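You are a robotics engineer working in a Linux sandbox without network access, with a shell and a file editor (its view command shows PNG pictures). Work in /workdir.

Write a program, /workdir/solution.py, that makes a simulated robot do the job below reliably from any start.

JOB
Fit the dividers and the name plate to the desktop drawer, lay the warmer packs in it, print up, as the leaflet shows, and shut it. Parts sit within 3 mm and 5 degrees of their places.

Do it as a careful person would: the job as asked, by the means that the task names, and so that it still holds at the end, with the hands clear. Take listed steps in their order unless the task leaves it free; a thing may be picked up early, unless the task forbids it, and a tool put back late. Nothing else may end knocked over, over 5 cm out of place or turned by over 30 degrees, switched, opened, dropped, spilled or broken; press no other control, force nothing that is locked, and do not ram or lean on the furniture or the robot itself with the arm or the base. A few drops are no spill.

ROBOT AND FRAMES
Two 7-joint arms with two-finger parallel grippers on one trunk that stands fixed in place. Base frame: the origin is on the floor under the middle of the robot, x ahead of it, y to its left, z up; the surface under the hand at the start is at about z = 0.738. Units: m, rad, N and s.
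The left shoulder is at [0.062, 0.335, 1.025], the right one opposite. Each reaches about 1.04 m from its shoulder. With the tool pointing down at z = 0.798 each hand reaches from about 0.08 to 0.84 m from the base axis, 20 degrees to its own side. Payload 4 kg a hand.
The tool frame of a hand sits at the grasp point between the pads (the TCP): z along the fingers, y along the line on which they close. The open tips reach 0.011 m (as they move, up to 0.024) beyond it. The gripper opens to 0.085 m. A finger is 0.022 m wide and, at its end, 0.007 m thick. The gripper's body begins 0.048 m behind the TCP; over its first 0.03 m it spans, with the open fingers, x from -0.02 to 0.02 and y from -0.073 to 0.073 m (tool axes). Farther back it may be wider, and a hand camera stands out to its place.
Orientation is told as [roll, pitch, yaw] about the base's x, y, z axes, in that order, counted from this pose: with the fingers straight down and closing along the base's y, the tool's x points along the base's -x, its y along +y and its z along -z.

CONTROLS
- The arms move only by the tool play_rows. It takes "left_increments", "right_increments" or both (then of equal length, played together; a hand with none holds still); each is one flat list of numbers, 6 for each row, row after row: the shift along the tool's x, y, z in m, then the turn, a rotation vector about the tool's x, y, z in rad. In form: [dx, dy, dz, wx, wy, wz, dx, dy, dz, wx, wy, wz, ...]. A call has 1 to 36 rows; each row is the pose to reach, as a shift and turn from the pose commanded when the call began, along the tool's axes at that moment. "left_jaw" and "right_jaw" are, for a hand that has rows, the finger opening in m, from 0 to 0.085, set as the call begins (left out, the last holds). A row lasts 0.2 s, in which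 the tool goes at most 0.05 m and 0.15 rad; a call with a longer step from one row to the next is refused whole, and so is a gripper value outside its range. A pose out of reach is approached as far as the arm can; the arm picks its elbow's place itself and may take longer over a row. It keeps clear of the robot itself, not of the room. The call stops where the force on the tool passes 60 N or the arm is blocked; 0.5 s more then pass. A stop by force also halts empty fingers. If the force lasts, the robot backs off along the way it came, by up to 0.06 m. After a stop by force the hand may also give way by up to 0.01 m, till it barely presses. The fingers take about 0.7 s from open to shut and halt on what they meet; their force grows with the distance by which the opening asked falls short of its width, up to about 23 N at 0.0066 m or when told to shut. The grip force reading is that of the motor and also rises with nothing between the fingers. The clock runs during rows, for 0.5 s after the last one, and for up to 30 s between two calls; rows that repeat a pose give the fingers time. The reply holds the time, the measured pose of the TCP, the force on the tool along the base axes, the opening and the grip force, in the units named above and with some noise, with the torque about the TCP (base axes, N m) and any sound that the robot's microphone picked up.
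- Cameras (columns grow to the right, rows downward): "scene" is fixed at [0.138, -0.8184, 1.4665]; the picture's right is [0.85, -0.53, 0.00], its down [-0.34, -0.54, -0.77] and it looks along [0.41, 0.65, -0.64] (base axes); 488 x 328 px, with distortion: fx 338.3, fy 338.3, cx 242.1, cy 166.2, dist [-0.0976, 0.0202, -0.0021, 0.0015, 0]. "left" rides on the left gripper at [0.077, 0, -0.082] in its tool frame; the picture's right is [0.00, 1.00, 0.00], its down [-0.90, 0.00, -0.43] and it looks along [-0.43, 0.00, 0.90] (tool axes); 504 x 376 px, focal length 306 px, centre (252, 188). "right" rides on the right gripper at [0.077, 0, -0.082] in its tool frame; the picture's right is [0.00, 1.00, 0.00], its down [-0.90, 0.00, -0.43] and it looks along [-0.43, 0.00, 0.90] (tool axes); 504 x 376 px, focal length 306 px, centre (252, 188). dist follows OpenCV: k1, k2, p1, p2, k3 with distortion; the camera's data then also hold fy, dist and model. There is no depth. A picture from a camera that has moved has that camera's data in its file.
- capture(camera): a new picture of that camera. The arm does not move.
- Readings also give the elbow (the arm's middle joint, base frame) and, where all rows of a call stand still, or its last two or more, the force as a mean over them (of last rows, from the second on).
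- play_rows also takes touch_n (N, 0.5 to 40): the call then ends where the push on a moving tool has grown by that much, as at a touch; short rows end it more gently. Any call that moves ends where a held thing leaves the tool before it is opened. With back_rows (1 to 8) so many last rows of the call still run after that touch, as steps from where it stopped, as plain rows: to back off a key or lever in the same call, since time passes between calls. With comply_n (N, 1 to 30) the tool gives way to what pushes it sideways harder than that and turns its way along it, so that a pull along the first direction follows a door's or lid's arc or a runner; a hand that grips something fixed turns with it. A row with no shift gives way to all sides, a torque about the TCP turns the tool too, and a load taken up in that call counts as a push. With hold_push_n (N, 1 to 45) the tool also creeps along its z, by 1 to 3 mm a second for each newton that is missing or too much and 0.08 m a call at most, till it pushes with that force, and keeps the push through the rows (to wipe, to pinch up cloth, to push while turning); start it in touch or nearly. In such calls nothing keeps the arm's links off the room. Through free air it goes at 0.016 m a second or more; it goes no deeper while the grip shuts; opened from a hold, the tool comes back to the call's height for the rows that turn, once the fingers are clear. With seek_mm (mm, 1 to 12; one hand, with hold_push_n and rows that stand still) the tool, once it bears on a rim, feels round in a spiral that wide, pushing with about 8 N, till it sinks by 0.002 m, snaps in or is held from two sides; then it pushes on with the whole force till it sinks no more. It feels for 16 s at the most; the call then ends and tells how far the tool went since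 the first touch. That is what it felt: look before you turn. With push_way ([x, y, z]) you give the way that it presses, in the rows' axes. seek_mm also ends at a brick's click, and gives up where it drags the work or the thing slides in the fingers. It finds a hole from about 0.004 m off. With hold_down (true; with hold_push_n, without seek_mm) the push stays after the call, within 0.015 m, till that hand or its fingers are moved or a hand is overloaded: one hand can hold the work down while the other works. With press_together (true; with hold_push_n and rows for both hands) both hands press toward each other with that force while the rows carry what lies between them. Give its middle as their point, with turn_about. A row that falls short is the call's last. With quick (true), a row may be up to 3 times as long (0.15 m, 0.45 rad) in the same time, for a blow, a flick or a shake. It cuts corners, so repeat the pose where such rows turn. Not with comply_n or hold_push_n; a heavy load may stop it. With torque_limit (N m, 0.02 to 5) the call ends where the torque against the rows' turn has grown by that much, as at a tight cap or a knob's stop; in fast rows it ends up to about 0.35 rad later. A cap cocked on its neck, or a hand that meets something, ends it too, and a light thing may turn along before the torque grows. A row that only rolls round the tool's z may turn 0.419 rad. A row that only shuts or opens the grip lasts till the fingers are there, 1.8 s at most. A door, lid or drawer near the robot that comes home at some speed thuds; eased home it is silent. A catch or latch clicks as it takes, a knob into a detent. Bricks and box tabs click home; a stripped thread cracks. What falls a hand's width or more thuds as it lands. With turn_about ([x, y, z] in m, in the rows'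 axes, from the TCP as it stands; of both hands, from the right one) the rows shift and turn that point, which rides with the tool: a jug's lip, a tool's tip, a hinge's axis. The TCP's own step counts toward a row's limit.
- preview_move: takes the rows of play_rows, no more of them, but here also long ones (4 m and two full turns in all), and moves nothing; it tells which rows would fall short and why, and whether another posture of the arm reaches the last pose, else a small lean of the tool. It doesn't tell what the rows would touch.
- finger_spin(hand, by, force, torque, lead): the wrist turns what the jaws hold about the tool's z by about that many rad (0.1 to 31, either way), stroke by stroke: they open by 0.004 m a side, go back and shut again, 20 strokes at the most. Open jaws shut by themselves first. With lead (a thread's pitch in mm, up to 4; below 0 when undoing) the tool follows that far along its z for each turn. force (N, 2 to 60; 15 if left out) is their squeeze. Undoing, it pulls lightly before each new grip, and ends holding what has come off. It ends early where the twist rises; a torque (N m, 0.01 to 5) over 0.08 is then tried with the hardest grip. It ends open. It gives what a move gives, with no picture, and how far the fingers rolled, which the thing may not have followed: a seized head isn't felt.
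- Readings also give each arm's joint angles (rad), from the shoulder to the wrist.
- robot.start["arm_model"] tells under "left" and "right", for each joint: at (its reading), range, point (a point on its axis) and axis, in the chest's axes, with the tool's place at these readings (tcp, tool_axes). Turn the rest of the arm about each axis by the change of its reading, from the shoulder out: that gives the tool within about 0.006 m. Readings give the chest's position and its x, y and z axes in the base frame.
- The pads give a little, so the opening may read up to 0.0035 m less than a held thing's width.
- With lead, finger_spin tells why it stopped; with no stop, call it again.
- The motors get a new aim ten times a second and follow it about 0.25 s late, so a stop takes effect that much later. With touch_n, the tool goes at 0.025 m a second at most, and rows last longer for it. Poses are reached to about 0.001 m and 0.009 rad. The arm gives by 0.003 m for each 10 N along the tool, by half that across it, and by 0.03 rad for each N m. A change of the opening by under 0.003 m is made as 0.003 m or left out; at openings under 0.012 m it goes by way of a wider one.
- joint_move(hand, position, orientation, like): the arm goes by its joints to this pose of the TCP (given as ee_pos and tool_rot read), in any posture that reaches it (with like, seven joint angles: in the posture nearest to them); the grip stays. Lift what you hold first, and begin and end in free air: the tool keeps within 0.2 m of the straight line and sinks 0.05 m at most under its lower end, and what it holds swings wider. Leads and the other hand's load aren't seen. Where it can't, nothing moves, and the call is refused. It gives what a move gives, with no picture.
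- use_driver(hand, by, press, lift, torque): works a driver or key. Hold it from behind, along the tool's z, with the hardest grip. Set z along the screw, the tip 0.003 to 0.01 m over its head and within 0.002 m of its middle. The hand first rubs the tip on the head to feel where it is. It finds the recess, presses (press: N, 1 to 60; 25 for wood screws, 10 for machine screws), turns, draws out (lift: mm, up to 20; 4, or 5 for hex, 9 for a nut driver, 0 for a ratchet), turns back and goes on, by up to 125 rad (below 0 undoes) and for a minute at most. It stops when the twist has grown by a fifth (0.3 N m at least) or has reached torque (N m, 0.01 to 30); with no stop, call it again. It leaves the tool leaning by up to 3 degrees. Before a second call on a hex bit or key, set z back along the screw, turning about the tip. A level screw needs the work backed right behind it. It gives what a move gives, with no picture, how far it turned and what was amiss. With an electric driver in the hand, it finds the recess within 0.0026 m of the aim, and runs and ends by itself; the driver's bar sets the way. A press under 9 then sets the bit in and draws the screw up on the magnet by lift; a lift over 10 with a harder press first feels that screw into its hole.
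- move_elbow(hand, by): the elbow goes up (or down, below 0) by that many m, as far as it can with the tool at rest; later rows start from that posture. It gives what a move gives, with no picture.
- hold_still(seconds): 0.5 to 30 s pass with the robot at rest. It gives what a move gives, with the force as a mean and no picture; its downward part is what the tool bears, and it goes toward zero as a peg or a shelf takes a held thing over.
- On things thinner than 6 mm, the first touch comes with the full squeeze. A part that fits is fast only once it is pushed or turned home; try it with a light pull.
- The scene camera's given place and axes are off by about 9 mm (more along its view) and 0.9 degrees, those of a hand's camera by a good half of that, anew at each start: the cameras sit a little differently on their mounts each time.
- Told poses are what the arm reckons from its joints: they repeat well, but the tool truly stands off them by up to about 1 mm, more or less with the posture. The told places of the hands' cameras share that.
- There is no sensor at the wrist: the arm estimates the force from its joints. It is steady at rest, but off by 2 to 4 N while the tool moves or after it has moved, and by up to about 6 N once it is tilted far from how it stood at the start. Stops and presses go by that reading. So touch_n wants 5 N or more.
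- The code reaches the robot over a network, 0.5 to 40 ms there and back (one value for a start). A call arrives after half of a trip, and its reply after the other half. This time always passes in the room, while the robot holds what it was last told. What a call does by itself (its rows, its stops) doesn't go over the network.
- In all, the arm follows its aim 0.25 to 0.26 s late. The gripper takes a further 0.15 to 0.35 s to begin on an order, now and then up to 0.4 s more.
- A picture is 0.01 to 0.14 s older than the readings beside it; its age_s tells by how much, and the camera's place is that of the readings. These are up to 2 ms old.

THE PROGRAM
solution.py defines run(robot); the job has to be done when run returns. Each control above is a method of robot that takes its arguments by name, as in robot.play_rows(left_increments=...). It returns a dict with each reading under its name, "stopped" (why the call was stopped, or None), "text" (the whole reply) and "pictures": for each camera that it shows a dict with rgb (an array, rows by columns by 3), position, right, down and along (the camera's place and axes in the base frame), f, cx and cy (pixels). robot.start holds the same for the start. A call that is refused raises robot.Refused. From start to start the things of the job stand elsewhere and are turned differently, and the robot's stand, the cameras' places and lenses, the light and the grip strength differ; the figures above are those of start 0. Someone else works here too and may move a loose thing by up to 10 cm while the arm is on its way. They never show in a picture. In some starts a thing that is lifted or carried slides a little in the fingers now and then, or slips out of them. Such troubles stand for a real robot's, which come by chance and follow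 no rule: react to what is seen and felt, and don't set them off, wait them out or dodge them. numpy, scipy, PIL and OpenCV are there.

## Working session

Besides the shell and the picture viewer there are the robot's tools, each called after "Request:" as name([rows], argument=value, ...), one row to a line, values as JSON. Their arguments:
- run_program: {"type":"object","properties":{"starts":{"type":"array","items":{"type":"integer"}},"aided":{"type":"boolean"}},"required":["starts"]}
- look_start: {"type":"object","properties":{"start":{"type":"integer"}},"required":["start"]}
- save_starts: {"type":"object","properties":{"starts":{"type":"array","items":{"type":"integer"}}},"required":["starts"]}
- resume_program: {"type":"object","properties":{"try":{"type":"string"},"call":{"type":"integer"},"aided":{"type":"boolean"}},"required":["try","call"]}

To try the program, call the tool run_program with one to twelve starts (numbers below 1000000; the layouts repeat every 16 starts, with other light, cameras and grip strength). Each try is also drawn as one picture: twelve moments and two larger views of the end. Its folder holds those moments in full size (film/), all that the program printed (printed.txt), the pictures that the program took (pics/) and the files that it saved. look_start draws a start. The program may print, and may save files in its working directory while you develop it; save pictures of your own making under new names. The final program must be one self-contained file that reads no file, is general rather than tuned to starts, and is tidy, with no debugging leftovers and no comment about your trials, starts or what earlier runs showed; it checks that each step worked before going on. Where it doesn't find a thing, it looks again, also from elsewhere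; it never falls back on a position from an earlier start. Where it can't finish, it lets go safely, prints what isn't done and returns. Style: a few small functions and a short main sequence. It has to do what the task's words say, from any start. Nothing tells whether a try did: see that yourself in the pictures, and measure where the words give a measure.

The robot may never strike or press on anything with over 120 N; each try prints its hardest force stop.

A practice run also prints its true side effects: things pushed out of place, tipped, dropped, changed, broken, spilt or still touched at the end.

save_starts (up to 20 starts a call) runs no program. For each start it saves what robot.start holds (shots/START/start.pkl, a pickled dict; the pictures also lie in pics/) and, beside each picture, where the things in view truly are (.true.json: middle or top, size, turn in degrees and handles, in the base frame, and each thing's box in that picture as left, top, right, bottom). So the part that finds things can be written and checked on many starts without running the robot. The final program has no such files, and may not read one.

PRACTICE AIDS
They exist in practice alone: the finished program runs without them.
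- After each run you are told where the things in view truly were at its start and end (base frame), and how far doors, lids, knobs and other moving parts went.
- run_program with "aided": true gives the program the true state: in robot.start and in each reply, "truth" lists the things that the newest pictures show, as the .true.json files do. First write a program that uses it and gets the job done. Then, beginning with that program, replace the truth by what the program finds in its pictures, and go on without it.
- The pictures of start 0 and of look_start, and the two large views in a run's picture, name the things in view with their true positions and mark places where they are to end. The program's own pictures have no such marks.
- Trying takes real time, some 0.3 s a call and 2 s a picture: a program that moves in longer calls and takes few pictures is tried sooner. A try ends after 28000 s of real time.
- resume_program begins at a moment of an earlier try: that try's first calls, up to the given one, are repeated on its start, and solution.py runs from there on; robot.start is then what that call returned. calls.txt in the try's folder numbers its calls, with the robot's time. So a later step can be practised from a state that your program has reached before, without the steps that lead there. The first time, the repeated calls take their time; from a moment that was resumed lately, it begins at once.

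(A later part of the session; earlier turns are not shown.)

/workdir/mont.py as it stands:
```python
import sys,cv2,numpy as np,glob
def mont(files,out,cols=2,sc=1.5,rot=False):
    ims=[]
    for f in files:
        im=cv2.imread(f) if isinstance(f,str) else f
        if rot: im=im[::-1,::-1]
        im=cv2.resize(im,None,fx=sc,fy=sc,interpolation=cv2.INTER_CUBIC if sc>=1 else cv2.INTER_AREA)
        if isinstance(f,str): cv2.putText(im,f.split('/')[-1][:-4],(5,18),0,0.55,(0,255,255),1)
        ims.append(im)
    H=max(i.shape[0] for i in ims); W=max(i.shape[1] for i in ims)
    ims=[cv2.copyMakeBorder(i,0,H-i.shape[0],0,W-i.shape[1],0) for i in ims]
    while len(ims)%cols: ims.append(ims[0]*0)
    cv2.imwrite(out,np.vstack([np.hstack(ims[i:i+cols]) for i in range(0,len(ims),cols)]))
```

```bash
cd /workdir && cat src/e_take.py src/f_parts.py
```

```text
# ---------------------------------------------------------------- taking things

# The tool's pose in the thing's frame (hold) and for picking, the thing's pose in its seat, its width between
# the fingers, how far they reach down its sides, and their opening as they come.
Grasp = collections.namedtuple("Grasp", "cost thing hold pick seat width depth opening")


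def is_lying(thing):
    return thing.shape is not PACK and thing.pose[2, 2] < 0.7


def upper_side(thing):
    """The middle of the thing's upper side, in its own frame, with z outward."""
    if is_lying(thing):
        return turn(x=-np.copysign(PI / 2, thing.pose[2, 1])) @ shift(z=thing.shape.half[1])
    return shift(z=thing.shape.half[2])


def grips(thing):
    """Where the fingertips may go, from the middle of the thing's upper side. They close along y."""
    if thing.shape is PACK:
        return [shift(x, 0, -depth) for x in span(0.03, 0.015) for depth in (0.014, 0.008)]
    if thing.shape is PLATE:
        return [turn(z=PI / 2)] if is_lying(thing) else [shift(z=-0.0055)]
    if is_lying(thing):
        return [shift(x) for x in span(thing.shape.half[0] - 0.015, 0.0135) if abs(x) > 0.05]
    return [shift(x, 0, -0.019) for x in ([0] if thing.shape is LONG else [0.021, -0.021])]


def twist(arm, tool):
    """How far the wrist is from the middle of its range."""
    way = tool[:3, 3] - arm.shoulder
    return abs(yaw_and_lean(tool)[0] - PI - np.arctan2(way[1], way[0]))


def can_lift(arm, tool):
    return arm.reaches(tool) and arm.reaches(shift(z=0.08) @ tool) and twist(arm, tool) < 2.7


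def plan_grasp(arm, thing, seats, obstacles):
    """Chooses how to hold a thing so that the arm reaches both it and one of the seats, leaning as little as can be.

    Gives None if there is no room for the fingers.
    """
    grasps, top = [], upper_side(thing)
    pitches, leans = (span(0.2, 0.1), [0]) if is_lying(thing) else (span(0.6, 0.05), np.arange(0, 0.3, 0.04))
    for grip, flip, pitch in itertools.product(grips(thing), (0, PI), pitches):
        width, depth = 2 * thing.shape.half @ abs(top @ grip)[:3, 1], -grip[2, 3]
        hold = top @ grip @ shift(z=0.011 * abs(np.sin(pitch))) @ turn(y=pitch) @ turn(z=flip) @ DOWN @ shift(z=-tip_reach(width))
        for lean in leans:
            pick = arm.leant(thing.pose @ hold, (thing.pose @ top @ grip)[:3, 3], lean)
            if can_lift(arm, pick):
                cost = abs(pitch) + 4 * lean + 20 * abs(grip[0, 3]) - 150 * depth + between(hold, np.eye(4))[0, 3]
                grasps += [Grasp(cost + max(1.2, twist(arm, pick), twist(arm, seat @ hold)) - 10 * spare,
                                 thing, hold, pick, seat, width, depth, width + spare)
                           for seat in seats or [thing.pose] if can_lift(arm, seat @ hold) for spare in (0.014, 0.008, 0.003)]
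                break
    return next((grasp for grasp in sorted(grasps, key=lambda grasp: grasp.cost)
                 if not inside(apply(grasp.pick, hand_points(grasp.opening)), obstacles)), None)


def apart(a, b, shape):
    """How far the ends of a shape are from each other in two poses."""
    ends = shape.half * [[1, 0, 0], [-1, 0, 0]]
    return np.linalg.norm(apply(a, ends) - apply(b, ends), axis=1).max()


def close_in(bench, arm, thing, seats, locate):
    """Comes down till just over the thing, measuring it anew on the way. Gives the grasp."""
    low = False
    for _ in range(8):
        grasp, before = plan_grasp(arm, thing, seats, bench.obstacles() + [bench.other(arm).hand]), thing.pose
        if grasp is None:
            raise NoRoom(f"the fingers cannot get at the {thing.name}")
        hover = grasp.pick @ shift(z=-grasp.depth - (0.012 if low else 0.052))
        arm.travel(hover, 0 if low else bench.height(0.1), jaw=grasp.opening if low else grasp.opening + 0.01)
        locate(bench, arm, thing, arm.look())
        note("located", thing.name, between(before, thing.pose), yaw_and_lean(grasp.pick)[1].round(2), grasp.opening)
        steady = apart(before, thing.pose, thing.shape) < (0.004 if low else 0.015)
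        if steady and low:
            return grasp._replace(pick=thing.pose @ between(before, grasp.pick))
        low = steady
    raise Trouble(f"the views of the {thing.name} do not agree")


def take(bench, arm, thing, seats, locate):
    """Grips the thing. Beside a part that lies flat, the fingers first feel for what it lies on. Gives the grasp."""
    grasp = close_in(bench, arm, thing, seats, locate)
    arm.move(grasp.pick @ shift(z=-grasp.depth - 0.006), 0.05)
    deeper, speed = (0.007, 0.008) if is_lying(thing) else (0, 0.025)
    if not arm.slide(grasp.pick @ shift(z=deeper), speed, touch_n=7):
        note("touch", between(grasp.pick, arm.pose), arm.read("ft_force"))
        if between(grasp.pick, arm.pose)[2, 3] < -0.4 * grasp.depth:
            raise NoRoom(f"the fingers meet something beside the {thing.name}")
        arm.slide(arm.pose @ shift(z=tip_reach(grasp.opening) - tip_reach(grasp.width)), speed)
    opening = arm.grip(grasp.width - 0.007)
    note("grip", opening, arm.read("grasp_force"), arm.read("ft_force"), between(grasp.pick, arm.pose))
    if not max(grasp.width - 0.004, 0.0012) < opening < grasp.width + 0.003:
        raise Trouble(f"the {thing.name} is not in the fingers")
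    sunk = shift(z=between(grasp.pick, arm.aim)[2, 3])
    arm.load = grasp._replace(hold=grasp.hold @ sunk, pick=grasp.pick @ sunk)
    return arm.load


def plan_drag(bench, arm, thing, seats):
    """The shortest drag that brings a thing to where it can be gripped: the tool's pose on it, the move, the opening."""
    top, half, opening = thing.pose @ upper_side(thing), thing.shape.half, min(thing.shape.half[0], 0.04)
    obstacles, frame = bench.obstacles(), bench.drawer.pose
    rim = apply(thing.pose, [half * (x, y, z) for x in span(0.95, 0.05) for y in (-0.85, 0.85) for z in (-0.85, 0.85)])
    rim = np.array([point for point in rim + [0, 0, 0.003] if not inside([point], obstacles)]).reshape(-1, 3)
    moves = [level(top) @ shift(x, y) @ turn(z=yaw) @ np.linalg.inv(level(top)) for x in span(0.12, 0.015) for y in span(0.048, 0.008)
             for yaw in (0, wrap(2 * (heading(frame) - heading(top))) / 2)]
    moves.sort(key=lambda move: apart(move @ top, top, thing.shape))
    moves = [at_height(pose, top[2, 3]) @ np.linalg.inv(level(top)) for seat in PACK_SEATS for pose in both_ways(bench, seat)
             if thing.shape is PACK and apart(pose, thing.pose, PACK) < 0.03] + moves[1:]
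    tools = [level(top) @ shift(x, y, tip_reach(opening)) @ turn(z=side) @ DOWN for side in (PI / 2, -PI / 2)
             for x in span(half[0] - opening, 0.015) for y in (0, 0.008, -0.008)]
    tools.sort(key=lambda tool: abs(between(top, tool)[:2, 3]) @ [1, 5] + 0.002 * twist(arm, tool))
    hand = hand_points(opening) - [0, 0, 0.002]

    def passes(points, move):
        return not inside(np.vstack(np.linspace(points, apply(move, points), 12)), obstacles)

    for move in moves:
        there = Thing(thing.name, thing.shape, move @ thing.pose)
        if between(frame, there.pose)[0, 3] > FRONT_X - 0.035 and passes(rim, move):
            grasp = plan_grasp(arm, there, seats, obstacles)
            if grasp and (thing.shape is PACK or grasp.opening > grasp.width + 0.01):
                for tool in tools:
                    if arm.reaches(tool) and arm.reaches(move @ tool) and passes(apply(tool, hand), move):
                        return tool, move, opening
    raise Trouble(f"the fingers cannot get at the {thing.name}")


def drag_clear(bench, arm, thing, seats):
    """Slides a thing that lies too close to others with the fingertips, spread along it and pressed on its top."""
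    tool, move, opening = plan_drag(bench, arm, thing, seats)
    note("drag", thing.name, between(bench.drawer.pose, thing.pose), between(bench.drawer.pose, move @ thing.pose))
    arm.travel(shift(z=0.03) @ tool, bench.height(0.11), jaw=opening)
    arm.slide(shift(z=-0.008) @ tool, 0.012, touch_n=6)
    note("drag touch", between(tool, arm.pose), between(tool, arm.aim), arm.read("ft_force"))
    arm.slide(at_height(move @ tool, arm.aim[2, 3]), 0.015, hold_push_n=6)
    note("dragged", between(move @ tool, arm.pose), arm.read("ft_force"))
    arm.aim = arm.pose
    arm.slide(shift(z=0.04) @ arm.aim)
    thing.pose = move @ thing.pose


def both_ways(bench, seat):
    return [bench.drawer.pose @ seat.pose @ turn(z=swap) for swap in (0, PI)]


# ---------------------------------------------------------------- dividers and name plate

def find_parts(bench):
    arm, tray = bench.left, Thing("tray", FULL_TRAY, None)
    for x, y in ((0.08, 0.35), (0.0, 0.45), (0.2, 0.4)):
        tray.pose = bench.drawer.pose @ shift(x, y, TABLE_Z)
        view = bench.view_drawer(arm, (x - 0.02, y, 0), 0.48)
        share = search(tray, [view], (0.2, 0.15, 0, 0, 0, 0.5), ON_TABLE)
        note("tray", share, tray.pose)
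        if share > 0.6:
            bench.place_tray(at_height(tray.pose, bench.height(TABLE_Z)))
            return
    raise Trouble("the divider tray is not to be seen")


def settled(part):
    """The part's pose without a slant that is too slight to be more than an error of measurement."""
    top = upper_side(part)
    slight = (abs(part.pose @ top)[2, :2] < (0.0015 / part.shape.half[0], 0.12)).all()
    return level(part.pose @ top) @ np.linalg.inv(top) if slight else part.pose


def locate_part(bench, arm, part, view):
    others = bench.known()
    if is_lying(part):
        share = search(part, [view], (0, 0.002, 0.004, 0, 0.02, 0), FLAT, others)
    else:
        share = search(part, [view], (0, 0.006, 0, 0, 0, 0.2 if bench.other(arm).load else 0.03), IN_STAND, others)
    note("part", share)
    part.pose = settled(part)
    if share < 0.4:
        raise Trouble(f"the {part.name} is not where it was")


def find_in_stand(bench, arm, part):
    view = arm.look_at(part.pose[:3, 3], 0.15 + 1.4 * part.shape.half[0], heading(bench.tray.pose) + PI, 0.1, bench.height(0.13))
    locate_part(bench, arm, part, view)
    align_ends(part, [view], 0.012, bench.waiting + [bench.tray])


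def guesses(bench, part, seat):
    """Poses that a lost part may have come to, each with the extent of a search round it."""
    near, flat, wide = (0.02, 0.005, 0.005, 0.1, 0.05, 0.03), (0.06, 0, 0.1, 0, 0.4, 0), (0.05, 0.09, 0.04, PI / 2, 0.35, 0.45)
    for pose in (bench.tray.pose @ STANDS[-1 - len(bench.waiting)].pose, bench.drawer.pose @ seat.pose, part.pose):
        yield pose, near
    for yaw in (0, 0.8, -0.8, PI / 2):
        last = level(part.pose) @ turn(z=yaw)
        yield at_height(last, bench.height(0.02)), wide
        for floor in (TABLE_Z, TABLE_Z + TRAY_FLOOR, 0, 0.02, 0.033):
            yield at_height(last, bench.height(floor) + part.shape.half[1]) @ turn(x=PI / 2), flat


def find_fallen(bench, arm, part, seat):
    """Seeks a part that may lie any way, from several sides."""
    views = bench.look_round(arm, part, 0.25 + part.shape.half[0])
    tray = Thing("tray", TRAY, bench.tray.pose)
    if gap(tray.pose, part.pose) < 0.2 and search(tray, views, (0.01, 0.01, 0, 0, 0, 0.04), SLIDING, bench.known()) > 0.5:
        bench.place_tray(tray.pose)
    known, finds = bench.known(), []
    for view in views:
        view.ignore(known)
    for pose, extent in guesses(bench, part, seat):
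        found = Thing(part.name, part.shape, pose)
        search(found, views, extent, np.sign(extent) * TUMBLED)
        align_ends(found, views, 0.03, known)
        share = fit(found, views, TUMBLED, known, (2.5, 1.5))
        if apply(found.pose, part.shape.points)[:, 2].min() > bench.height(TABLE_Z - 0.004):
            finds += [(share + np.mean([likeness(found, way_up, view, known) for view in views]), share, way_up)
                      for way_up in (found.pose, found.pose @ turn(x=PI))]
    merit, share, pose = max(finds, key=lambda find: find[0], default=(0, 0, None))
    note("FALLEN", part.name, merit, share, between(bench.drawer.pose, pose), "next", max([f[0] for f in finds if apart(f[2], pose, part.shape) > 0.004 and apart(f[2] @ turn(z=PI), pose, part.shape) > 0.004] + [0]))
    if merit < 1.15:
        raise Trouble(f"the {part.name} is not to be seen")
    part.pose = settled(Thing(part.name, part.shape, pose))


def plan_handover(bench, giver, taker, seats):
    """Where to hold out a part so that the other hand can take it from its upper edge."""
    part, hold, hand = giver.load.thing, giver.load.hold, giver.hand
    middle = between(np.eye(4), shift(0.5, 0, bench.height(0.2)))
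    poses = [middle @ shift(x, y) @ turn(z=yaw) @ turn(x=roll) for x in (0, -0.06) for y in (0, 0.1, -0.1)
             for yaw in span(PI, PI / 12) for roll in (0.75, -0.75, 0.45, -0.45)]
    offers = []
    for pose in poses:
        hand.pose = pose @ hold
        if hand.pose[2, 2] < 0 and hand.pose[1, 2] < -0.3 and can_lift(giver, hand.pose):
            grasp = plan_grasp(taker, Thing(part.name, part.shape, pose), seats, [hand])
            if grasp:
                offers.append((grasp.cost + max(1.2, twist(giver, hand.pose)) + hand.pose[1, 2], pose))
    if not offers:
        raise Trouble(f"the {part.name} cannot be handed over")
    return min(offers, key=lambda offer: offer[0])[1]


def hand_over(bench, giver, taker, seat):
    """A part that lay flat is held by its edges; the other hand takes it by its faces, so that it can be fitted."""
    giver.rise(bench.height(0.13), speed=0.12)
    park(giver, 0.12)
    look_over(bench, taker)
    park(taker)
    part, hold = giver.load.thing, giver.load.hold
    giver.move(plan_handover(bench, giver, taker, both_ways(bench, seat)) @ hold, 0.12)
    part.pose = giver.pose @ np.linalg.inv(hold)
    note("offer", part.pose, giver.read("joint angles"))
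    take(bench, taker, part, both_ways(bench, seat), locate_part)
    giver.release(giver.load.width + 0.012)
    giver.slide(giver.aim @ shift(z=-0.07))
    park(giver)


def pick_part(bench, part, seat):
    """Gets the part upright into one hand, which it gives."""
    arm, seats = bench.left, [] if is_lying(part) else both_ways(bench, seat)
    try:
        take(bench, arm, part, seats, locate_part)
    except NoRoom:
        drag_clear(bench, arm, part, seats)
        raise
    arm.slide(shift(z=0.025) @ arm.aim)
    if seats:
        return arm
    hand_over(bench, arm, bench.right, seat)
    return bench.right


def watch(bench, arm, seat):
    """Sets the arm's camera where it sees the seat from the front and from its own side."""
    distance, yaw = (0.3, 0.6) if seat.shape is PLATE else (0.39, 1.05)
    point = apply(bench.drawer.pose @ seat.pose, (0, 0, 0.03))
    arm.travel(viewpoint(point, distance, heading(bench.drawer.pose) - arm.sign * yaw, 0.85), bench.height(0.2), jaw=WIDE)


class Watcher:
    """The camera of an arm at rest, with its place made to agree with the drawer's pose as the other arm sees it."""

    def __init__(self, bench, arm, part):
        self.first, seen = arm.look(), Thing("drawer", bench.drawer.shape, bench.drawer.pose)
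        share = fit(seen, [self.first], (0.002, 0.002, 0.002, 0.003, 0.003, 0.004), bench.contents() + [part])
        note("side", share, between(bench.drawer.pose, seen.pose))
        self.correction = bench.drawer.pose @ np.linalg.inv(seen.pose)
        self.first.told = self.correction @ self.first.told

    def look(self):
        view = self.first.arm.look()
        view.told = self.correction @ view.told
        return view


def insert(bench, arm, part, seat, hold):
    """Lowers the held part into its guides. If an end catches, which tilts the part, it lifts it and aims anew."""
    entry, checked, released = (0.021, 0.0165, 0.0165) if part.shape is PLATE else (0.034, 0.02, -0.001)
    along, clear_of_front = 0.0, 0.005 * (part.shape is PLATE)
    for across in (0, 0, 0.0012, -0.0012, 0.002, -0.002):
        arm.move(bench.drawer.pose @ shift(-clear_of_front, 0, entry + 0.028) @ seat @ hold, 0.08)
        part.pose = p0 = arm.pose @ np.linalg.inv(hold)
        own = arm.look()
        measure_drawer(bench, [own], [part])
        things, watcher = [bench.drawer] + bench.contents(), Watcher(bench, bench.other(arm), part)
        search(part, [own, watcher.first], (0, 0, 0.01, 0, 0.15, 0), (0,) + IN_HAND[1:], things)
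        align_ends(part, [own, watcher.first], 0.01, things)
        share = fit(part, [own, watcher.first], IN_HAND, things, [1.5])
        note("in hand", share, between(p0, part.pose))
        if share < 0.6:
            raise Trouble(f"the {part.name} is not to be seen in the fingers")
        hold, goal = between(part.pose, arm.pose), bench.drawer.pose @ seat
        free = all(arm.slide(goal @ shift(along, across, z) @ hold, 0.02, touch_n=10) for z in (entry + 0.004, checked))
        part.pose = meant = arm.pose @ np.linalg.inv(hold)
        share = search(part, [watcher.look()], (0, 0, 0.012, 0, 0.2, 0), (0.0005, 0.0005, 0.005, 0, 0.05, 0), things)
        slip = to_six(between(meant, part.pose))
        note("entered", share, between(meant, part.pose), between(goal @ shift(along, across, checked), meant), arm.read("ft_force"))
        if free and share > 0.6 and slip[2] + abs(slip[4]) * part.shape.half[0] < 0.001 + 0.3 * (entry - checked):
            arm.slide(shift(z=released - checked) @ at_height(arm.pose, arm.aim[2, 3]), 0.015, touch_n=10)
            note("down", between(goal, arm.pose @ np.linalg.inv(hold)), arm.read("ft_force"))
            return watcher
        note("RETRY insert")
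        hold, along = between(part.pose, arm.pose), along + 0.0008 * np.sign(slip[4])
        arm.slide(shift(z=0.02) @ arm.aim)
    raise Trouble(f"the {part.name} does not go into its guides")


def is_seated(bench, part, goal, view):
    part.pose = goal
    if part.shape is PLATE:
        note("SEATED", part.name, read_name(view, goal))
        return read_name(view, goal) > 0.55
    share = fit(part, [view], IN_SEAT, [bench.drawer] + bench.contents(), (2.5, 1.5))
    note("SEATED", part.name, share, between(goal, part.pose))
    return share > 0.72 and apart(goal, part.pose, part.shape) < 0.003


def fit_part(bench, seat):
    """Takes the next part from its stand with one hand and seats it, while the other hand's camera watches."""
    if bench.loose:
        part = bench.loose
        park(bench.right)
        look_over(bench, bench.left)
        find_fallen(bench, bench.left, part, seat)
        if not is_lying(part) and min(apart(pose, part.pose, part.shape) for pose in both_ways(bench, seat)) < 0.002:
            return bench.tick_off(seat)
    else:
        slide_drawer(bench, TRAVEL)
        part = bench.loose = bench.waiting.pop(0)
        find_in_stand(bench, bench.left, part)
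    arm = pick_part(bench, part, seat)
    grasp = arm.load
    watch(bench, bench.other(arm), seat)
    arm.travel(shift(z=0.07) @ grasp.seat @ grasp.hold, (grasp.seat @ grasp.hold)[2, 3] + 0.08, speed=0.12)
    place = between(bench.drawer.pose, grasp.seat)
    watcher = insert(bench, arm, part, place, grasp.hold)
    arm.release(0.015)
    arm.slide(shift(z=0.05) @ arm.aim)
    views = [arm.look(), watcher.look()]
    measure_drawer(bench, views, [Thing(part.name, part.shape, bench.drawer.pose @ place)])
    if not is_seated(bench, part, bench.drawer.pose @ place, views[1]):
        raise Trouble(f"the {part.name} does not sit in its place")
    return bench.tick_off(seat)


def press_home(bench, arm, x, y, z):
    """Presses down on a point of the drawer's frame with shut fingers. Gives how much too high they stay."""
    tool = bench.drawer.pose @ shift(x, y, z + tip_reach(0)) @ turn(z=PI) @ DOWN
    arm.travel(shift(z=0.025) @ tool, bench.height(0.09), jaw=0)
    for push in (8, 25):
        arm.slide(shift(z=-0.0004 * push) @ tool, 0.012, touch_n=push)
        high = arm.pose[2, 3] - tool[2, 3]
        note("press", high, arm.read("ft_force"))
        if high < 0.002:
            break
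    arm.slide(shift(z=0.03) @ tool)
    return high


def press_dividers(bench):
    """Fingers that brush a divider can draw it up, so all are pressed down where they cross."""
    for y in GUIDES_Y[::-1]:
        arm = bench.left if apply(bench.drawer.pose, (0, y, 0))[1] > -0.1 else bench.right
        park(bench.other(arm))
        if press_home(bench, arm, 0, y, 0.032) > 0.003:
            raise Trouble("a divider does not go down")
```

```bash
cd /workdir && cat src/g_packs.py src/z_main.py src/dev.py src/dev2.py; cat t51.py rs.py b.sh l.sh
```

```text
# ---------------------------------------------------------------- packs

def stray_packs(bench, view):
    """The packs in the view that are not laid yet."""
    laid = [thing.pose for thing in bench.contents() if thing.shape is PACK]
    return [pack for pack in find_packs(view, bench.height(0.012))
            if all(gap(pack.pose, pose) > 0.008 or pack.pose[2, 3] > pose[2, 3] + 0.012 for pose in laid)]


def study_pack(bench, arm, pack):
    """Measures a pack that may lie any way, from several sides."""
    views = bench.look_round(arm, pack, 0.26)
    spots = np.stack(np.meshgrid(span(0.04, 0.003), span(0.04, 0.003), span(0.045, 0.003) + 0.04), -1)
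    spots = apply(at_height(level(pack.pose), bench.height(0)), spots.reshape(len(spots), -1, 3))
    purple = sum(cv2.remap(diamonds(view, bench.height(0.02)), np.float32(view.project(spots)), None, cv2.INTER_LINEAR)
                   for view in views)
    pack.pose = shift(*spots.reshape(-1, 3)[purple.argmax()]) @ shift(z=-DIAMOND[2])
    share = search(pack, views, (0.005, 0.005, 0.003, 0.6, 0.6, PI / 2), TUMBLED)
    note("studied", share, between(bench.drawer.pose, pack.pose))
    if share < 0.5:
        raise Trouble(f"the {pack.name} is not where it was")
    read_print(pack, max(views, key=lambda view: fit(pack, [view], np.zeros(6), (), [1.5])))


def seek_pack(bench, name, seats):
    """Looks round for a loose pack of this kind; after a mishap, first for the one that was being handled."""
    arm, lost = bench.right, bench.loose
    spots = [(0.07, -0.33), (0.1, -0.5), (0.05, -0.15), (0.25, -0.35), (-0.08, -0.35), (0.0, 0.05)]
    if lost:
        spots.insert(0, between(bench.drawer.pose, lost.pose)[:2, 3])
    for x, y in spots:
        seen = stray_packs(bench, bench.view_drawer(arm, (x, y, 0), 0.42))
        wanted = sorted((pack for pack in seen if pack.name == name),
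                        key=lambda pack: gap(pack.pose, lost.pose if lost else shift(2, -0.3)))
        note("packs", name, len(wanted), len(seen))
        for pack in wanted:
            bench.loose, bench.packs = pack, [other for other in seen if other is not pack]
            if lost:
                study_pack(bench, arm, pack)
            if lost or pack is wanted[-1] or plan_grasp(arm, pack, seats, bench.obstacles()):
                return pack
    raise Trouble(f"no {name} is to be seen")


def locate_pack(bench, arm, pack, view):
    """Measures a pack from close by, or from farther off if glare hides its print or it has been moved."""
    start, expected = arm.aim, pack.pose
    share = search(pack, [view], (0.015, 0.015, 0.012, 0, 0, 0.15), LYING)
    note("pack share", share)
    if share > 0.7:
        read_print(pack, view)
    else:
        pack.pose, opening = expected, arm.read("opening")
        study_pack(bench, arm, pack)
        arm.travel(start, bench.height(0.11), jaw=opening)
    if pack.pose[2, 2] > np.cos(0.06):
        pack.pose = level(pack.pose)


def carry_pack(bench, arm, pack, seat):
    grasp = take(bench, arm, pack, both_ways(bench, seat), locate_pack)
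    arm.slide(shift(z=0.025) @ arm.aim)
    arm.travel(shift(z=0.062) @ grasp.seat @ grasp.hold, (grasp.seat @ grasp.hold)[2, 3] + 0.07, speed=0.15)
    pack.pose = p0 = arm.pose @ np.linalg.inv(grasp.hold)
    share = search(pack, [arm.look()], (0.015, 0.002, 0.012, 0.2, 0.4, 0), (0.005, 0.001, 0.005, 0.03, 0.05, 0.005))
    note("pack in hand", share, between(p0, pack.pose))
    if share < 0.7:
        raise Trouble(f"the {pack.name} is not to be seen in the fingers")
    hold = between(pack.pose @ turn(x=-to_six(between(p0, pack.pose))[3]), arm.pose)
    tool = grasp.seat @ hold
    arm.move(shift(z=0.058) @ tool, 0.05)
    arm.slide(tool, 0.025, touch_n=8)
    note("pack down", between(tool, arm.pose), arm.read("ft_force"))
    if arm.pose[2, 3] > tool[2, 3] + 0.012:
        raise Trouble(f"the {pack.name} does not go into its cell")
    note("open", arm.release(0.058), arm.read("ft_force"))
    arm.slide(shift(z=0.018) @ arm.aim, 0.03)
    arm.grip(0.052)
    arm.slide(shift(z=0.05) @ arm.aim, 0.08)


def miss_in_cell(bench, seat, view):
    """How far the pack on the floor of a cell lies from its place; None if the view does not tell."""
    place = bench.drawer.pose @ seat.pose
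    pack = Thing("pack", PACK, place)
    share = search(pack, [view], (0.008, 0.016, 0, 0, 0, 0.15), SLIDING, [bench.drawer])
    read_print(pack, view)
    note("LAID", pack.name, share, between(place, pack.pose))
    if share > 0.7 and pack.name == seat.name:
        return max(gap(place, pack.pose), 0.035 * abs(between(place, pack.pose)[1, 0]))
    return None


def lay_pack(bench, name):
    arm, free = bench.right, [seat for seat in PACK_SEATS if seat.name == name and seat not in bench.fitted]
    if bench.loose:
        look_over(bench, arm)
    slide_drawer(bench, TRAVEL)
    pack = seek_pack(bench, name, both_ways(bench, free[0]))
    seat = min(free, key=lambda seat: min(gap(bench.drawer.pose @ seat.pose, pack.pose), 0.05))
    try:
        carry_pack(bench, arm, pack, seat)
        pack.pose = bench.drawer.pose @ seat.pose
    except NoRoom:
        drag_clear(bench, arm, pack, both_ways(bench, seat))
    miss = miss_in_cell(bench, seat, look_over(bench, arm, [pack]))
    if miss is None:
        miss = miss_in_cell(bench, seat, bench.view_drawer(arm, seat.pose[:3, 3], 0.25, slant=0.3))
    if miss is None or miss > 0.0024:
        raise Trouble(f"a {name} does not lie in its place")
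    bench.tick_off(seat)


# ---------------------------------------------------------------- the job

def get_ready(bench):
    bench.left.unwind()
    bench.right.unwind()
    park(bench.left)
    calibrate_on_drawer(bench, bench.right, [find_drawer(bench)])
    park(bench.right)
    calibrate_on_drawer(bench, bench.left, [])
    find_parts(bench)


def check_cells(bench):
    bench.drawer.shape, bench.fitted = DIVIDED_DRAWER, []
    park(bench.left)
    look_over(bench, bench.right)


def let_go(bench):
    """Puts back whatever a hand still holds, and lifts the hands clear."""
    for arm in (bench.left, bench.right):
        with contextlib.suppress(Trouble):
            if arm.load:
                arm.slide(shift(z=0.02) @ arm.pose)
                arm.travel(shift(z=0.03) @ arm.load.pick, bench.height(0.12), speed=0.12)
                arm.slide(arm.load.pick, 0.02, touch_n=8)
        if bench.drawer.pose is not None and arm.pose[2, 3] < bench.height(0.12):
            arm.aim = arm.pose
            arm.release(max(arm.read("opening") + 0.003, 0.016))
            arm.slide(arm.pose @ shift(z=-0.03), 0.03, touch_n=25)
            arm.slide(at_height(arm.pose, max(arm.pose[2, 3], bench.height(0.12))), 0.1)


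def persist(bench, step, *details):
    """Does a step; after a mishap it lets go and begins the step anew."""
    for tries_left in range(5, -1, -1):
        try:
            return step(bench, *details)
        except Trouble as trouble:
            note("RETRY", step.__name__, trouble)
            let_go(bench)
            if not tries_left:
                raise


def run(robot):
    bench = Bench(robot)
    steps = ([("find the drawer and its parts", get_ready)]
             + [(f"fit the {seat.name}", fit_part, seat) for seat in DIVIDER_SEATS]
             + [("measure the cells", check_cells)]
             + [(f"lay a {seat.name}", lay_pack, seat.name) for seat in PACK_SEATS]
             + [("press the dividers home", press_dividers), ("fit the name plate", fit_part, PLATE_SEAT),
                ("shut the drawer", slide_drawer, 0.0)])
    try:
        while steps:
            persist(bench, *steps[0][1:])
            steps.pop(0)
    except Trouble as trouble:
        print(f"Stopped: {trouble}. Not done: {', '.join(step[0] for step in steps)}.")
        if bench.loose:
            arm = bench.left if steps[0][1] is fit_part else bench.right
            park(bench.other(arm))
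            arm.grip(WIDE)
            bench.look_round(arm, bench.loose, 0.36)

# ---- development wrapper
import pickle as _pk, time as _tm, traceback as _tb, sys as _sys
class _Rec:
    def __init__(s, robot):
        s._r = robot; s.start = robot.start; s.Refused = robot.Refused; s.log = [('start', {}, dict(robot.start), '')]
    def __getattr__(s, n):
        f = getattr(s._r, n)
        def call(**kw):
            r = f(**kw)
            s.log.append((n, kw, dict(r), '>'.join(x.name for x in _tb.extract_stack()[:-1] if x.filename == _sys._getframe().f_code.co_filename)))
            return r
        return call
_run = run
def run(robot):
    global _REC
    _REC = _Rec(robot)
    try: _run(_REC)
    finally: _pk.dump(_REC.log, open('log.pkl', 'wb'))
def note(*a):
    def f(x):
        if isinstance(x, np.ndarray) and x.shape == (4, 4): return '[' + ' '.join('%.1f' % v for v in to_six(x) * 1000) + ']'
        if isinstance(x, np.ndarray): return '(' + ' '.join('%.3g' % v for v in x.ravel()) + ')'
        return '%.4g' % x if isinstance(x, (float, np.floating)) else str(x)
    s = '%d ' % len(_REC.log) + ' '.join(f(x) for x in a)
    open('notes.txt', 'a').write(s + '\n')

_run2 = run
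def run(robot):
    try: _run2(robot)
    except Exception as e: note('CRASH', repr(e), '>'.join(x.name for x in _tb.extract_tb(e.__traceback__)), _tb.extract_tb(e.__traceback__)[-1].lineno)

_FITS = []
_look = Arm.look
def _look2(self):
    v = _look(self); v.call = len(_REC.log) - 1
    return v
Arm.look = _look2
def _sh(t):
    n = [k for k, v in globals().items() if v is t.shape and k.isupper()]
    return (t.name, n[0] if n else None, None if t.pose is None else t.pose.copy())
_depth = [0]
def _wrapfit(name):
    f = globals()[name]
    def g(thing, views, *a, **k):
        before = _sh(thing); _depth[0] += 1; t0 = _tm.process_time()
        try: share = f(thing, views, *a, **k)
        finally: _depth[0] -= 1
        if not _depth[0]:
            n = 2 if name == 'search' else 1
            _FITS.append(dict(at=len(_REC.log), kind=name, before=before, after=thing.pose.copy(), share=share, args=a[:n],
                              others=[_sh(t) for t in (a[n] if len(a) > n else k.get('others', ()))], secs=_tm.process_time() - t0,
                              views=[(v.call, v.told.copy(), v.arm.mount.copy()) for v in views], by=_sys._getframe(1).f_code.co_name))
        return share
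    globals()[name] = g
_wrapfit('fit'); _wrapfit('search')
_run3 = run
def run(robot):
    try: _run3(robot)
    finally: _pk.dump(_FITS, open('fits.pkl', 'wb'))

_SEATS = DIVIDER_SEATS + PACK_SEATS + [PLATE_SEAT]
def _enc(x):
    if isinstance(x, Thing):
        return ('seat', _SEATS.index(x)) if x in _SEATS else ('thing', x.name, _sh(x)[1], _enc(x.pose))
    if isinstance(x, np.ndarray): return ('np', x.tolist())
    if isinstance(x, list): return [_enc(v) for v in x]
    if isinstance(x, (Arm, Bench)): return {k: _enc(v) for k, v in vars(x).items() if k not in ('robot', 'readings')}
    return x.item() if isinstance(x, np.generic) else x
def _dec(x, old=None):
    if isinstance(x, list): return [_dec(v) for v in x]
    if isinstance(x, dict):
        for k, v in x.items(): setattr(old, k, _dec(v, getattr(old, k, None)))
        return old
    if isinstance(x, tuple): return _SEATS[x[1]] if x[0] == 'seat' else np.array(x[1]) if x[0] == 'np' else Thing(x[1], globals()[x[2]], _dec(x[3]))
    return x
_STEP = [0]; _RESUME = None; _nest = [0]
def _snap(bench, kind):
    rd = {k: v for k, v in bench.left.readings.items() if k not in ('pictures', 'truth', 'text')}
    open('snaps.txt', 'a').write(repr((len(_REC.log) - 1, kind, _STEP[0], _enc(bench), {k: np.asarray(v).tolist() for k, v in rd.items()})) + '\n')
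_persist, _let_go = persist, let_go
def let_go(bench):
    _snap(bench, 'let_go'); _let_go(bench)
def persist(bench, step, *d):
    _STEP[0] += not _nest[0]
    if _RESUME and _STEP[0] < _RESUME[2]: return
    if _RESUME and _STEP[0] >= _RESUME[2] + _RESUME[5]: return
    if _RESUME and _STEP[0] == _RESUME[2] and not _nest[0]:
        _dec(_RESUME[3], bench)
        for a in (bench.left, bench.right): note('calibrated', a.side, 1, a.mount, bench.drawer.pose)
        if _RESUME[1] == 'let_go': let_go(bench)
    def w(bench, *d):
        _snap(bench, 'step'); return step(bench, *d)
    w.__name__ = step.__name__; _nest[0] += 1
    try: return _persist(bench, w, *d)
    finally: _nest[0] -= 1
_run4 = run
def run(robot):
    if _RESUME:
        for k, v in _RESUME[4].items(): robot.start.setdefault(k, v)
    _run4(robot)
from t48 import *
import rep
def nt(*a): NOTE[:]=a
NOTE=[]; rep.note=nt
def fake(part,vs,known,D):
    b=Bench.__new__(Bench); g=lambda n:[t for t in known if t.name==n][0]
    b.drawer,b.case,b.tray=g('drawer'),g('case'),g('tray'); P=[t for t in known if t.name not in('drawer','case','tray')]
    b.waiting=[t for t in P if between(D,t.pose)[1,3]>0.2]; b.fitted=[Thing(t.name,t.shape,between(D,t.pose)) for t in P if t not in b.waiting]
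    b.look_round=lambda *a:vs; return b
def one(c):
    if isinstance(c[1],list):
        part,vs,known,D=setup(c); part.pose=part.pose@shift(0.02*(part.shape is SHORT))
    else:
        R=Run(c[0]); F=[f for f in R.sel('find_fallen',c[1],c[1]) if f['before'][0]!='tray']; _,vs,known=R.get(F[1]); D=known[0].pose
        S=[eval(l) for l in open(f'runs/{c[0]}/snaps.txt')]; l=[s for s in S if s[0]<c[1]-1][-1][3]['loose']; part=Thing(l[1],globals()[l[2]],np.array(l[3][1]))
    b=fake(part,vs,known,D); t0=time.time(); ok='ok'
    try: find_fallen(b,None,part,(DIVIDER_SEATS+[PLATE_SEAT])[4-len(b.waiting)])
    except Trouble: ok='NO'
    print(c[0],np.ravel(c[1])[0],'%.0fs'%(time.time()-t0),ok,'%.2f %.2f next %.2f'%(NOTE[2],NOTE[3],NOTE[6]),err(part,vs),'top',between(D,part.pose)[:3,2])
if __name__=='__main__':
    C=pickle.load(open('my/cases.pkl','rb'))+[('023_start40',k) for k in(13,21,38)] if len(sys.argv)<2 else [(r,k) for r in sorted(os.listdir('runs')) if r[:3] in sys.argv[1:] for k in sorted({f['at'] for f in pickle.load(open(f'runs/{r}/fits.pkl','rb')) if f['by']=='find_fallen'})]
    Pool(2).map(one,C,1)
import sys,subprocess,os
# rs.py RUN CALL [nsteps] [experiment]
S=[eval(l) for l in open(f'runs/{sys.argv[1]}/snaps.txt')]
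if len(sys.argv)<3: print([s[:3] for s in S]); sys.exit()
s=[s for s in S if s[0]==int(sys.argv[2])][0]
os.system('cat src/[a-z]_*.py %s src/dev.py src/dev2.py > solution.py'%' '.join(sys.argv[4:]))
open('solution.py','a').write('\n_RESUME = %r\n'%(s+(int(sys.argv[3]) if len(sys.argv)>3 else 1,),))
cd /workdir && cat src/[a-z]_*.py src/dev.py src/dev2.py > solution.py && python -c "import solution"
d=runs/$(ls runs | tail -1); cut -c1-170 $d/notes.txt | grep -v "calibrated\|measure drawer\| opening\| side " | head -${1:-60}; python ev.py | grep -v RETRY
```

```bash
cd /workdir && cat t48.py | head -40; cat t31.py | head -60; cat rep.py | head -30; cat ev.py | head -70
```

```text
from t31 import *
def cases():
    out=[]
    for r in sorted(os.listdir('runs')):
        if r[:3]=='020' and r[-1] in '12378':
            log,arms,V=load(r); W=[v.call for v in V if 'drop' in v.stack and v.arm.side=='left']; out+=[(r,W[i:i+3]) for i in range(0,len(W),3)]
        elif r in('021_start39','021_start34','021_start36','022_start40'):
            log,arms,V=load(r); out.append((r,[v.call for v in V[-3:]]))
    return out
def setup(c):
    r,calls=c; R=Run(r); mounts(r,R.arms); vs=[R.V[k] for k in calls]
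    F=[f for f in R.fits if f['at']<calls[0]]
    last=lambda n:[f for f in F if f['before'][0]==n][-1]
    mk=lambda f:Thing(f['before'][0],globals()[f['before'][1]],f['after'])
    f=[f for f in F if f['by']=='locate_in_stand'][-1]; part=mk(f); known=[R.thing(t) for t in f['others']]+[mk(last('drawer'))]+[R.thing(t) for t in last('drawer')['others'] if t[0]!='pack']
    log=R.log; k=max(i for i in range(calls[0]) if log[i][0]=='play_rows' and ('left the tool' in log[i][2]['text'] or 0.008<log[i][1].get('left_jaw',0)<0.0165))
    rp=log[k][2]; yaw=rp['left_tool_rot'][2]
    part.pose=shift(*rp['left_ee_pos'])@turn(z=yaw); D=last('drawer')['after']
    return part,vs,known,D
if __name__=='__main__':
  C=cases(); pickle.dump(C,open('my/cases.pkl','wb'))
  for c in C:
    part,vs,known,D=setup(c); T=min([t for v in vs for t in v.truth if t['name']==part.name],key=lambda t:np.linalg.norm(t['centre'][:2]-part.pose[:2,3]))
    print(c,part.name,apply(np.linalg.inv(at_height(part.pose,D[2,3])),T['centre'])*1000,round((T['yaw']-np.degrees(heading(part.pose))+90)%180-90),T['tilt'])
from t4 import *
import os
from multiprocessing import Pool
def err(t,vs,pose=None):
    pose=t.pose if pose is None else pose
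    T=[x for v in vs for x in v.truth if x['name']==t.name]
    if not T: return np.full(3,np.nan)
    c=min((x['centre'] for x in T),key=lambda c:np.linalg.norm(c-pose[:3,3])); return -apply(np.linalg.inv(pose),c)*1000
def one(r):
    R=Run(r); out=[]
    for f in R.fits:
        t,vs,o=R.get(f)
        if f['by']=='locate_in_stand' and f['args'][0][0]>0:
            s=search(t,vs,(0,0.006,0,0,0,0.03),(0,)+IN_STAND[1:],o); align_ends(t,vs,0.012,o); k='stand'
        elif f['by']=='insert' and len(vs)==2:
            s=search(t,vs,(0,0,0.01,0,0.15,0),(0,)+IN_HAND[1:],o); align_ends(t,vs,0.01,o); s=fit(t,vs,IN_HAND,o,(1.5,)); k='hand'
        else: continue
        out.append((k,t.name,r,f['at'],err(t,vs,f['before'][2]),err(t,vs,f['after']),err(t,vs),s))
    return out
if __name__=='__main__':
  A=sum(Pool(2).map(one,[r for r in sorted(os.listdir('runs')) if r[:3] in('019','020')]),[])
  for key in sorted({a[:2] for a in A}):
    B=[a for a in A if a[:2]==key]; print(key,len(B),*['\n  %s mean %s sd %s max %s'%(n,np.nanmean([b[i] for b in B],0),np.nanstd([b[i] for b in B],0),np.nanmax([abs(b[i]) for b in B],0)) for n,i in (('prior',4),('old',5),('new',6))])
    for b in B:
        if abs(b[6]).max()>2.2: print('    ',*b[2:])
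import pickle,glob,time,numpy as np,cv2,types
from mont import mont
np.set_printoptions(suppress=True,linewidth=200,precision=2)
for _f in sorted(glob.glob('/workdir/src/[a-z]_*.py')): exec(compile(open(_f).read(),_f,'exec'))
def load(run):
    log=pickle.load(open(glob.glob(f'/workdir/runs/{run}/log.pkl')[-1],'rb'))
    rob=types.SimpleNamespace(start=log[0][2]); rd=dict(rob.start)
    arms={s:Arm(rob,s,rd) for s in ('left','right')}; views=[]
    for i,(n,kw,r,st) in enumerate(log):
        if n=='capture' and kw['camera']!='scene':
            rob.capture=lambda camera:r
            v=arms[kw['camera']].look(); v.truth=r.get('truth'); v.call=i; v.stack=st; v.tool={s:a.pose for s,a in arms.items()}; views.append(v)
        elif n not in('capture','note'): rd.update(r)
    return log,arms,views
def draw(v,things,sc=2,others=()):
    im=cv2.resize(np.clip(v.rgb[:,:,::-1]*1.15,0,255).astype(np.uint8),None,fx=sc,fy=sc,interpolation=cv2.INTER_CUBIC)
    for t in things:
        o=[x for x in list(things)+list(others) if x is not t]
        for u in outline(v,t,o)[1]: im[int((u[1]+.5)*sc),int((u[0]+.5)*sc)]=(255,128,0)
        p,f,n,w=match_edges(v,t,o,1.5); uv=v.project(apply(t.pose,p))
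        for u,e,ww in zip(uv,np.linalg.norm(uv-f,axis=1),w): cv2.circle(im,(int((u[0]+.5)*sc),int((u[1]+.5)*sc)),1 if sc>1.5 else 0,(0,255,0) if e<1 and ww>0 else (0,0,255),-1)
    cv2.putText(im,f'{v.call} {v.arm.side}',(5,18),0,0.55,(0,255,255),1)
    return im
def six(p): return to_six(p)*1000
from t4 import *
import os
def seats():
    return {'long divider':[(0,0,.016,90)],'short divider':[(0,y,.016,0) for y in GUIDES_Y],'name plate':[(-.1163,-.12,.027,90)],
     'foot warmer pack':[(.0485,y,.01,90) for y in (.1355,.045,-.045,-.1355)],'hand warmer pack':[(-.0485,y,.01,90) for y in (.1355,.045,-.045,-.1355)]}
def ev(r,verbose=False):
    log=pickle.load(open(f'runs/{r}/log.pkl','rb')); unit=None; res={}; out=[]
    for i,(n,kw,rp,st) in enumerate(log):
        tx=rp.get('text','')
        if rp.get('stopped') or 'out of reach' in tx or 'sound' in tx:
            ls=[l for l in tx.split('\n') if not re.match(r'(time|left_|right_|chest|stops so|left joints|right joints)',l)]
            m=' '.join(ls); m='touch' if 'as much as was asked' in m else 'slip'+' thud'*('thud' in m) if 'left the tool' in m else re.sub(r'hand out of reach, approached as far as the arm can: row \d+|; short by.*|row \d+','',m)[:100]
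            m='%s: %s'%('>'.join(st.split('>')[-4:-1]),m)
            if not(out and out[-1].endswith(m)) and not('press_home' in m and 'touch' in m): out.append('   %d %s'%(i,m))
        T=rp.get('truth') or []
        if n!='capture': continue
        for t in T:
            if t['name']=='desktop drawer unit': unit=t
        d=[t for t in T if t['name']=='desktop drawer']
        if d and unit:
            d=d[0]; a=np.subtract(unit['centre'],d['handles'][0]); D=shift(*d['centre'])@turn(z=np.arctan2(a[1],a[0]))@shift(.0354,0,-.0111)
            for t in T:
                for s in seats().get(t['name'],[]):
                    e=apply(np.linalg.inv(D),t['centre'])-s[:3]
                    if np.linalg.norm(e[:2])<0.02: res[t['name'],s]=(e*1000,(t['yaw']-np.degrees(heading(D))-s[3]+90)%180-90,t['tilt'],d['now'])
    worst=max(res.items(),key=lambda kv:np.linalg.norm(kv[1][0])) if res else None
    print(r,'calls',len(log),'placed',len(res),*(['worst',worst[0][0],worst[1][0].round(1),'yaw %.0f tilt %d open %.4f'%(max(abs(v[1]) for v in res.values()),max(v[2] for v in res.values()),max(v[3] for v in res.values()))] if res else []))
    if verbose:
        for k,v in res.items(): print(k,v)
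    print(*out[:12],sep='\n',end='\n' if out else '')
    for l in open(f'runs/{r}/notes.txt'):
        if 'CRASH' in l or 'RETRY' in l: print('   ',l.strip()[:200])
    p=open(f'runs/{r}/printed.txt').read().strip()
    if p: print('    P:',p[:100])
if __name__=='__main__':
    pre=sys.argv[1] if len(sys.argv)>1 else sorted(os.listdir('runs'))[-1][:3]
    for r in sorted(os.listdir('runs'),key=lambda r:(r[:3],int(r.split('start')[-1]))):
        if r.startswith(pre): ev(r,len(sys.argv)>2)
```

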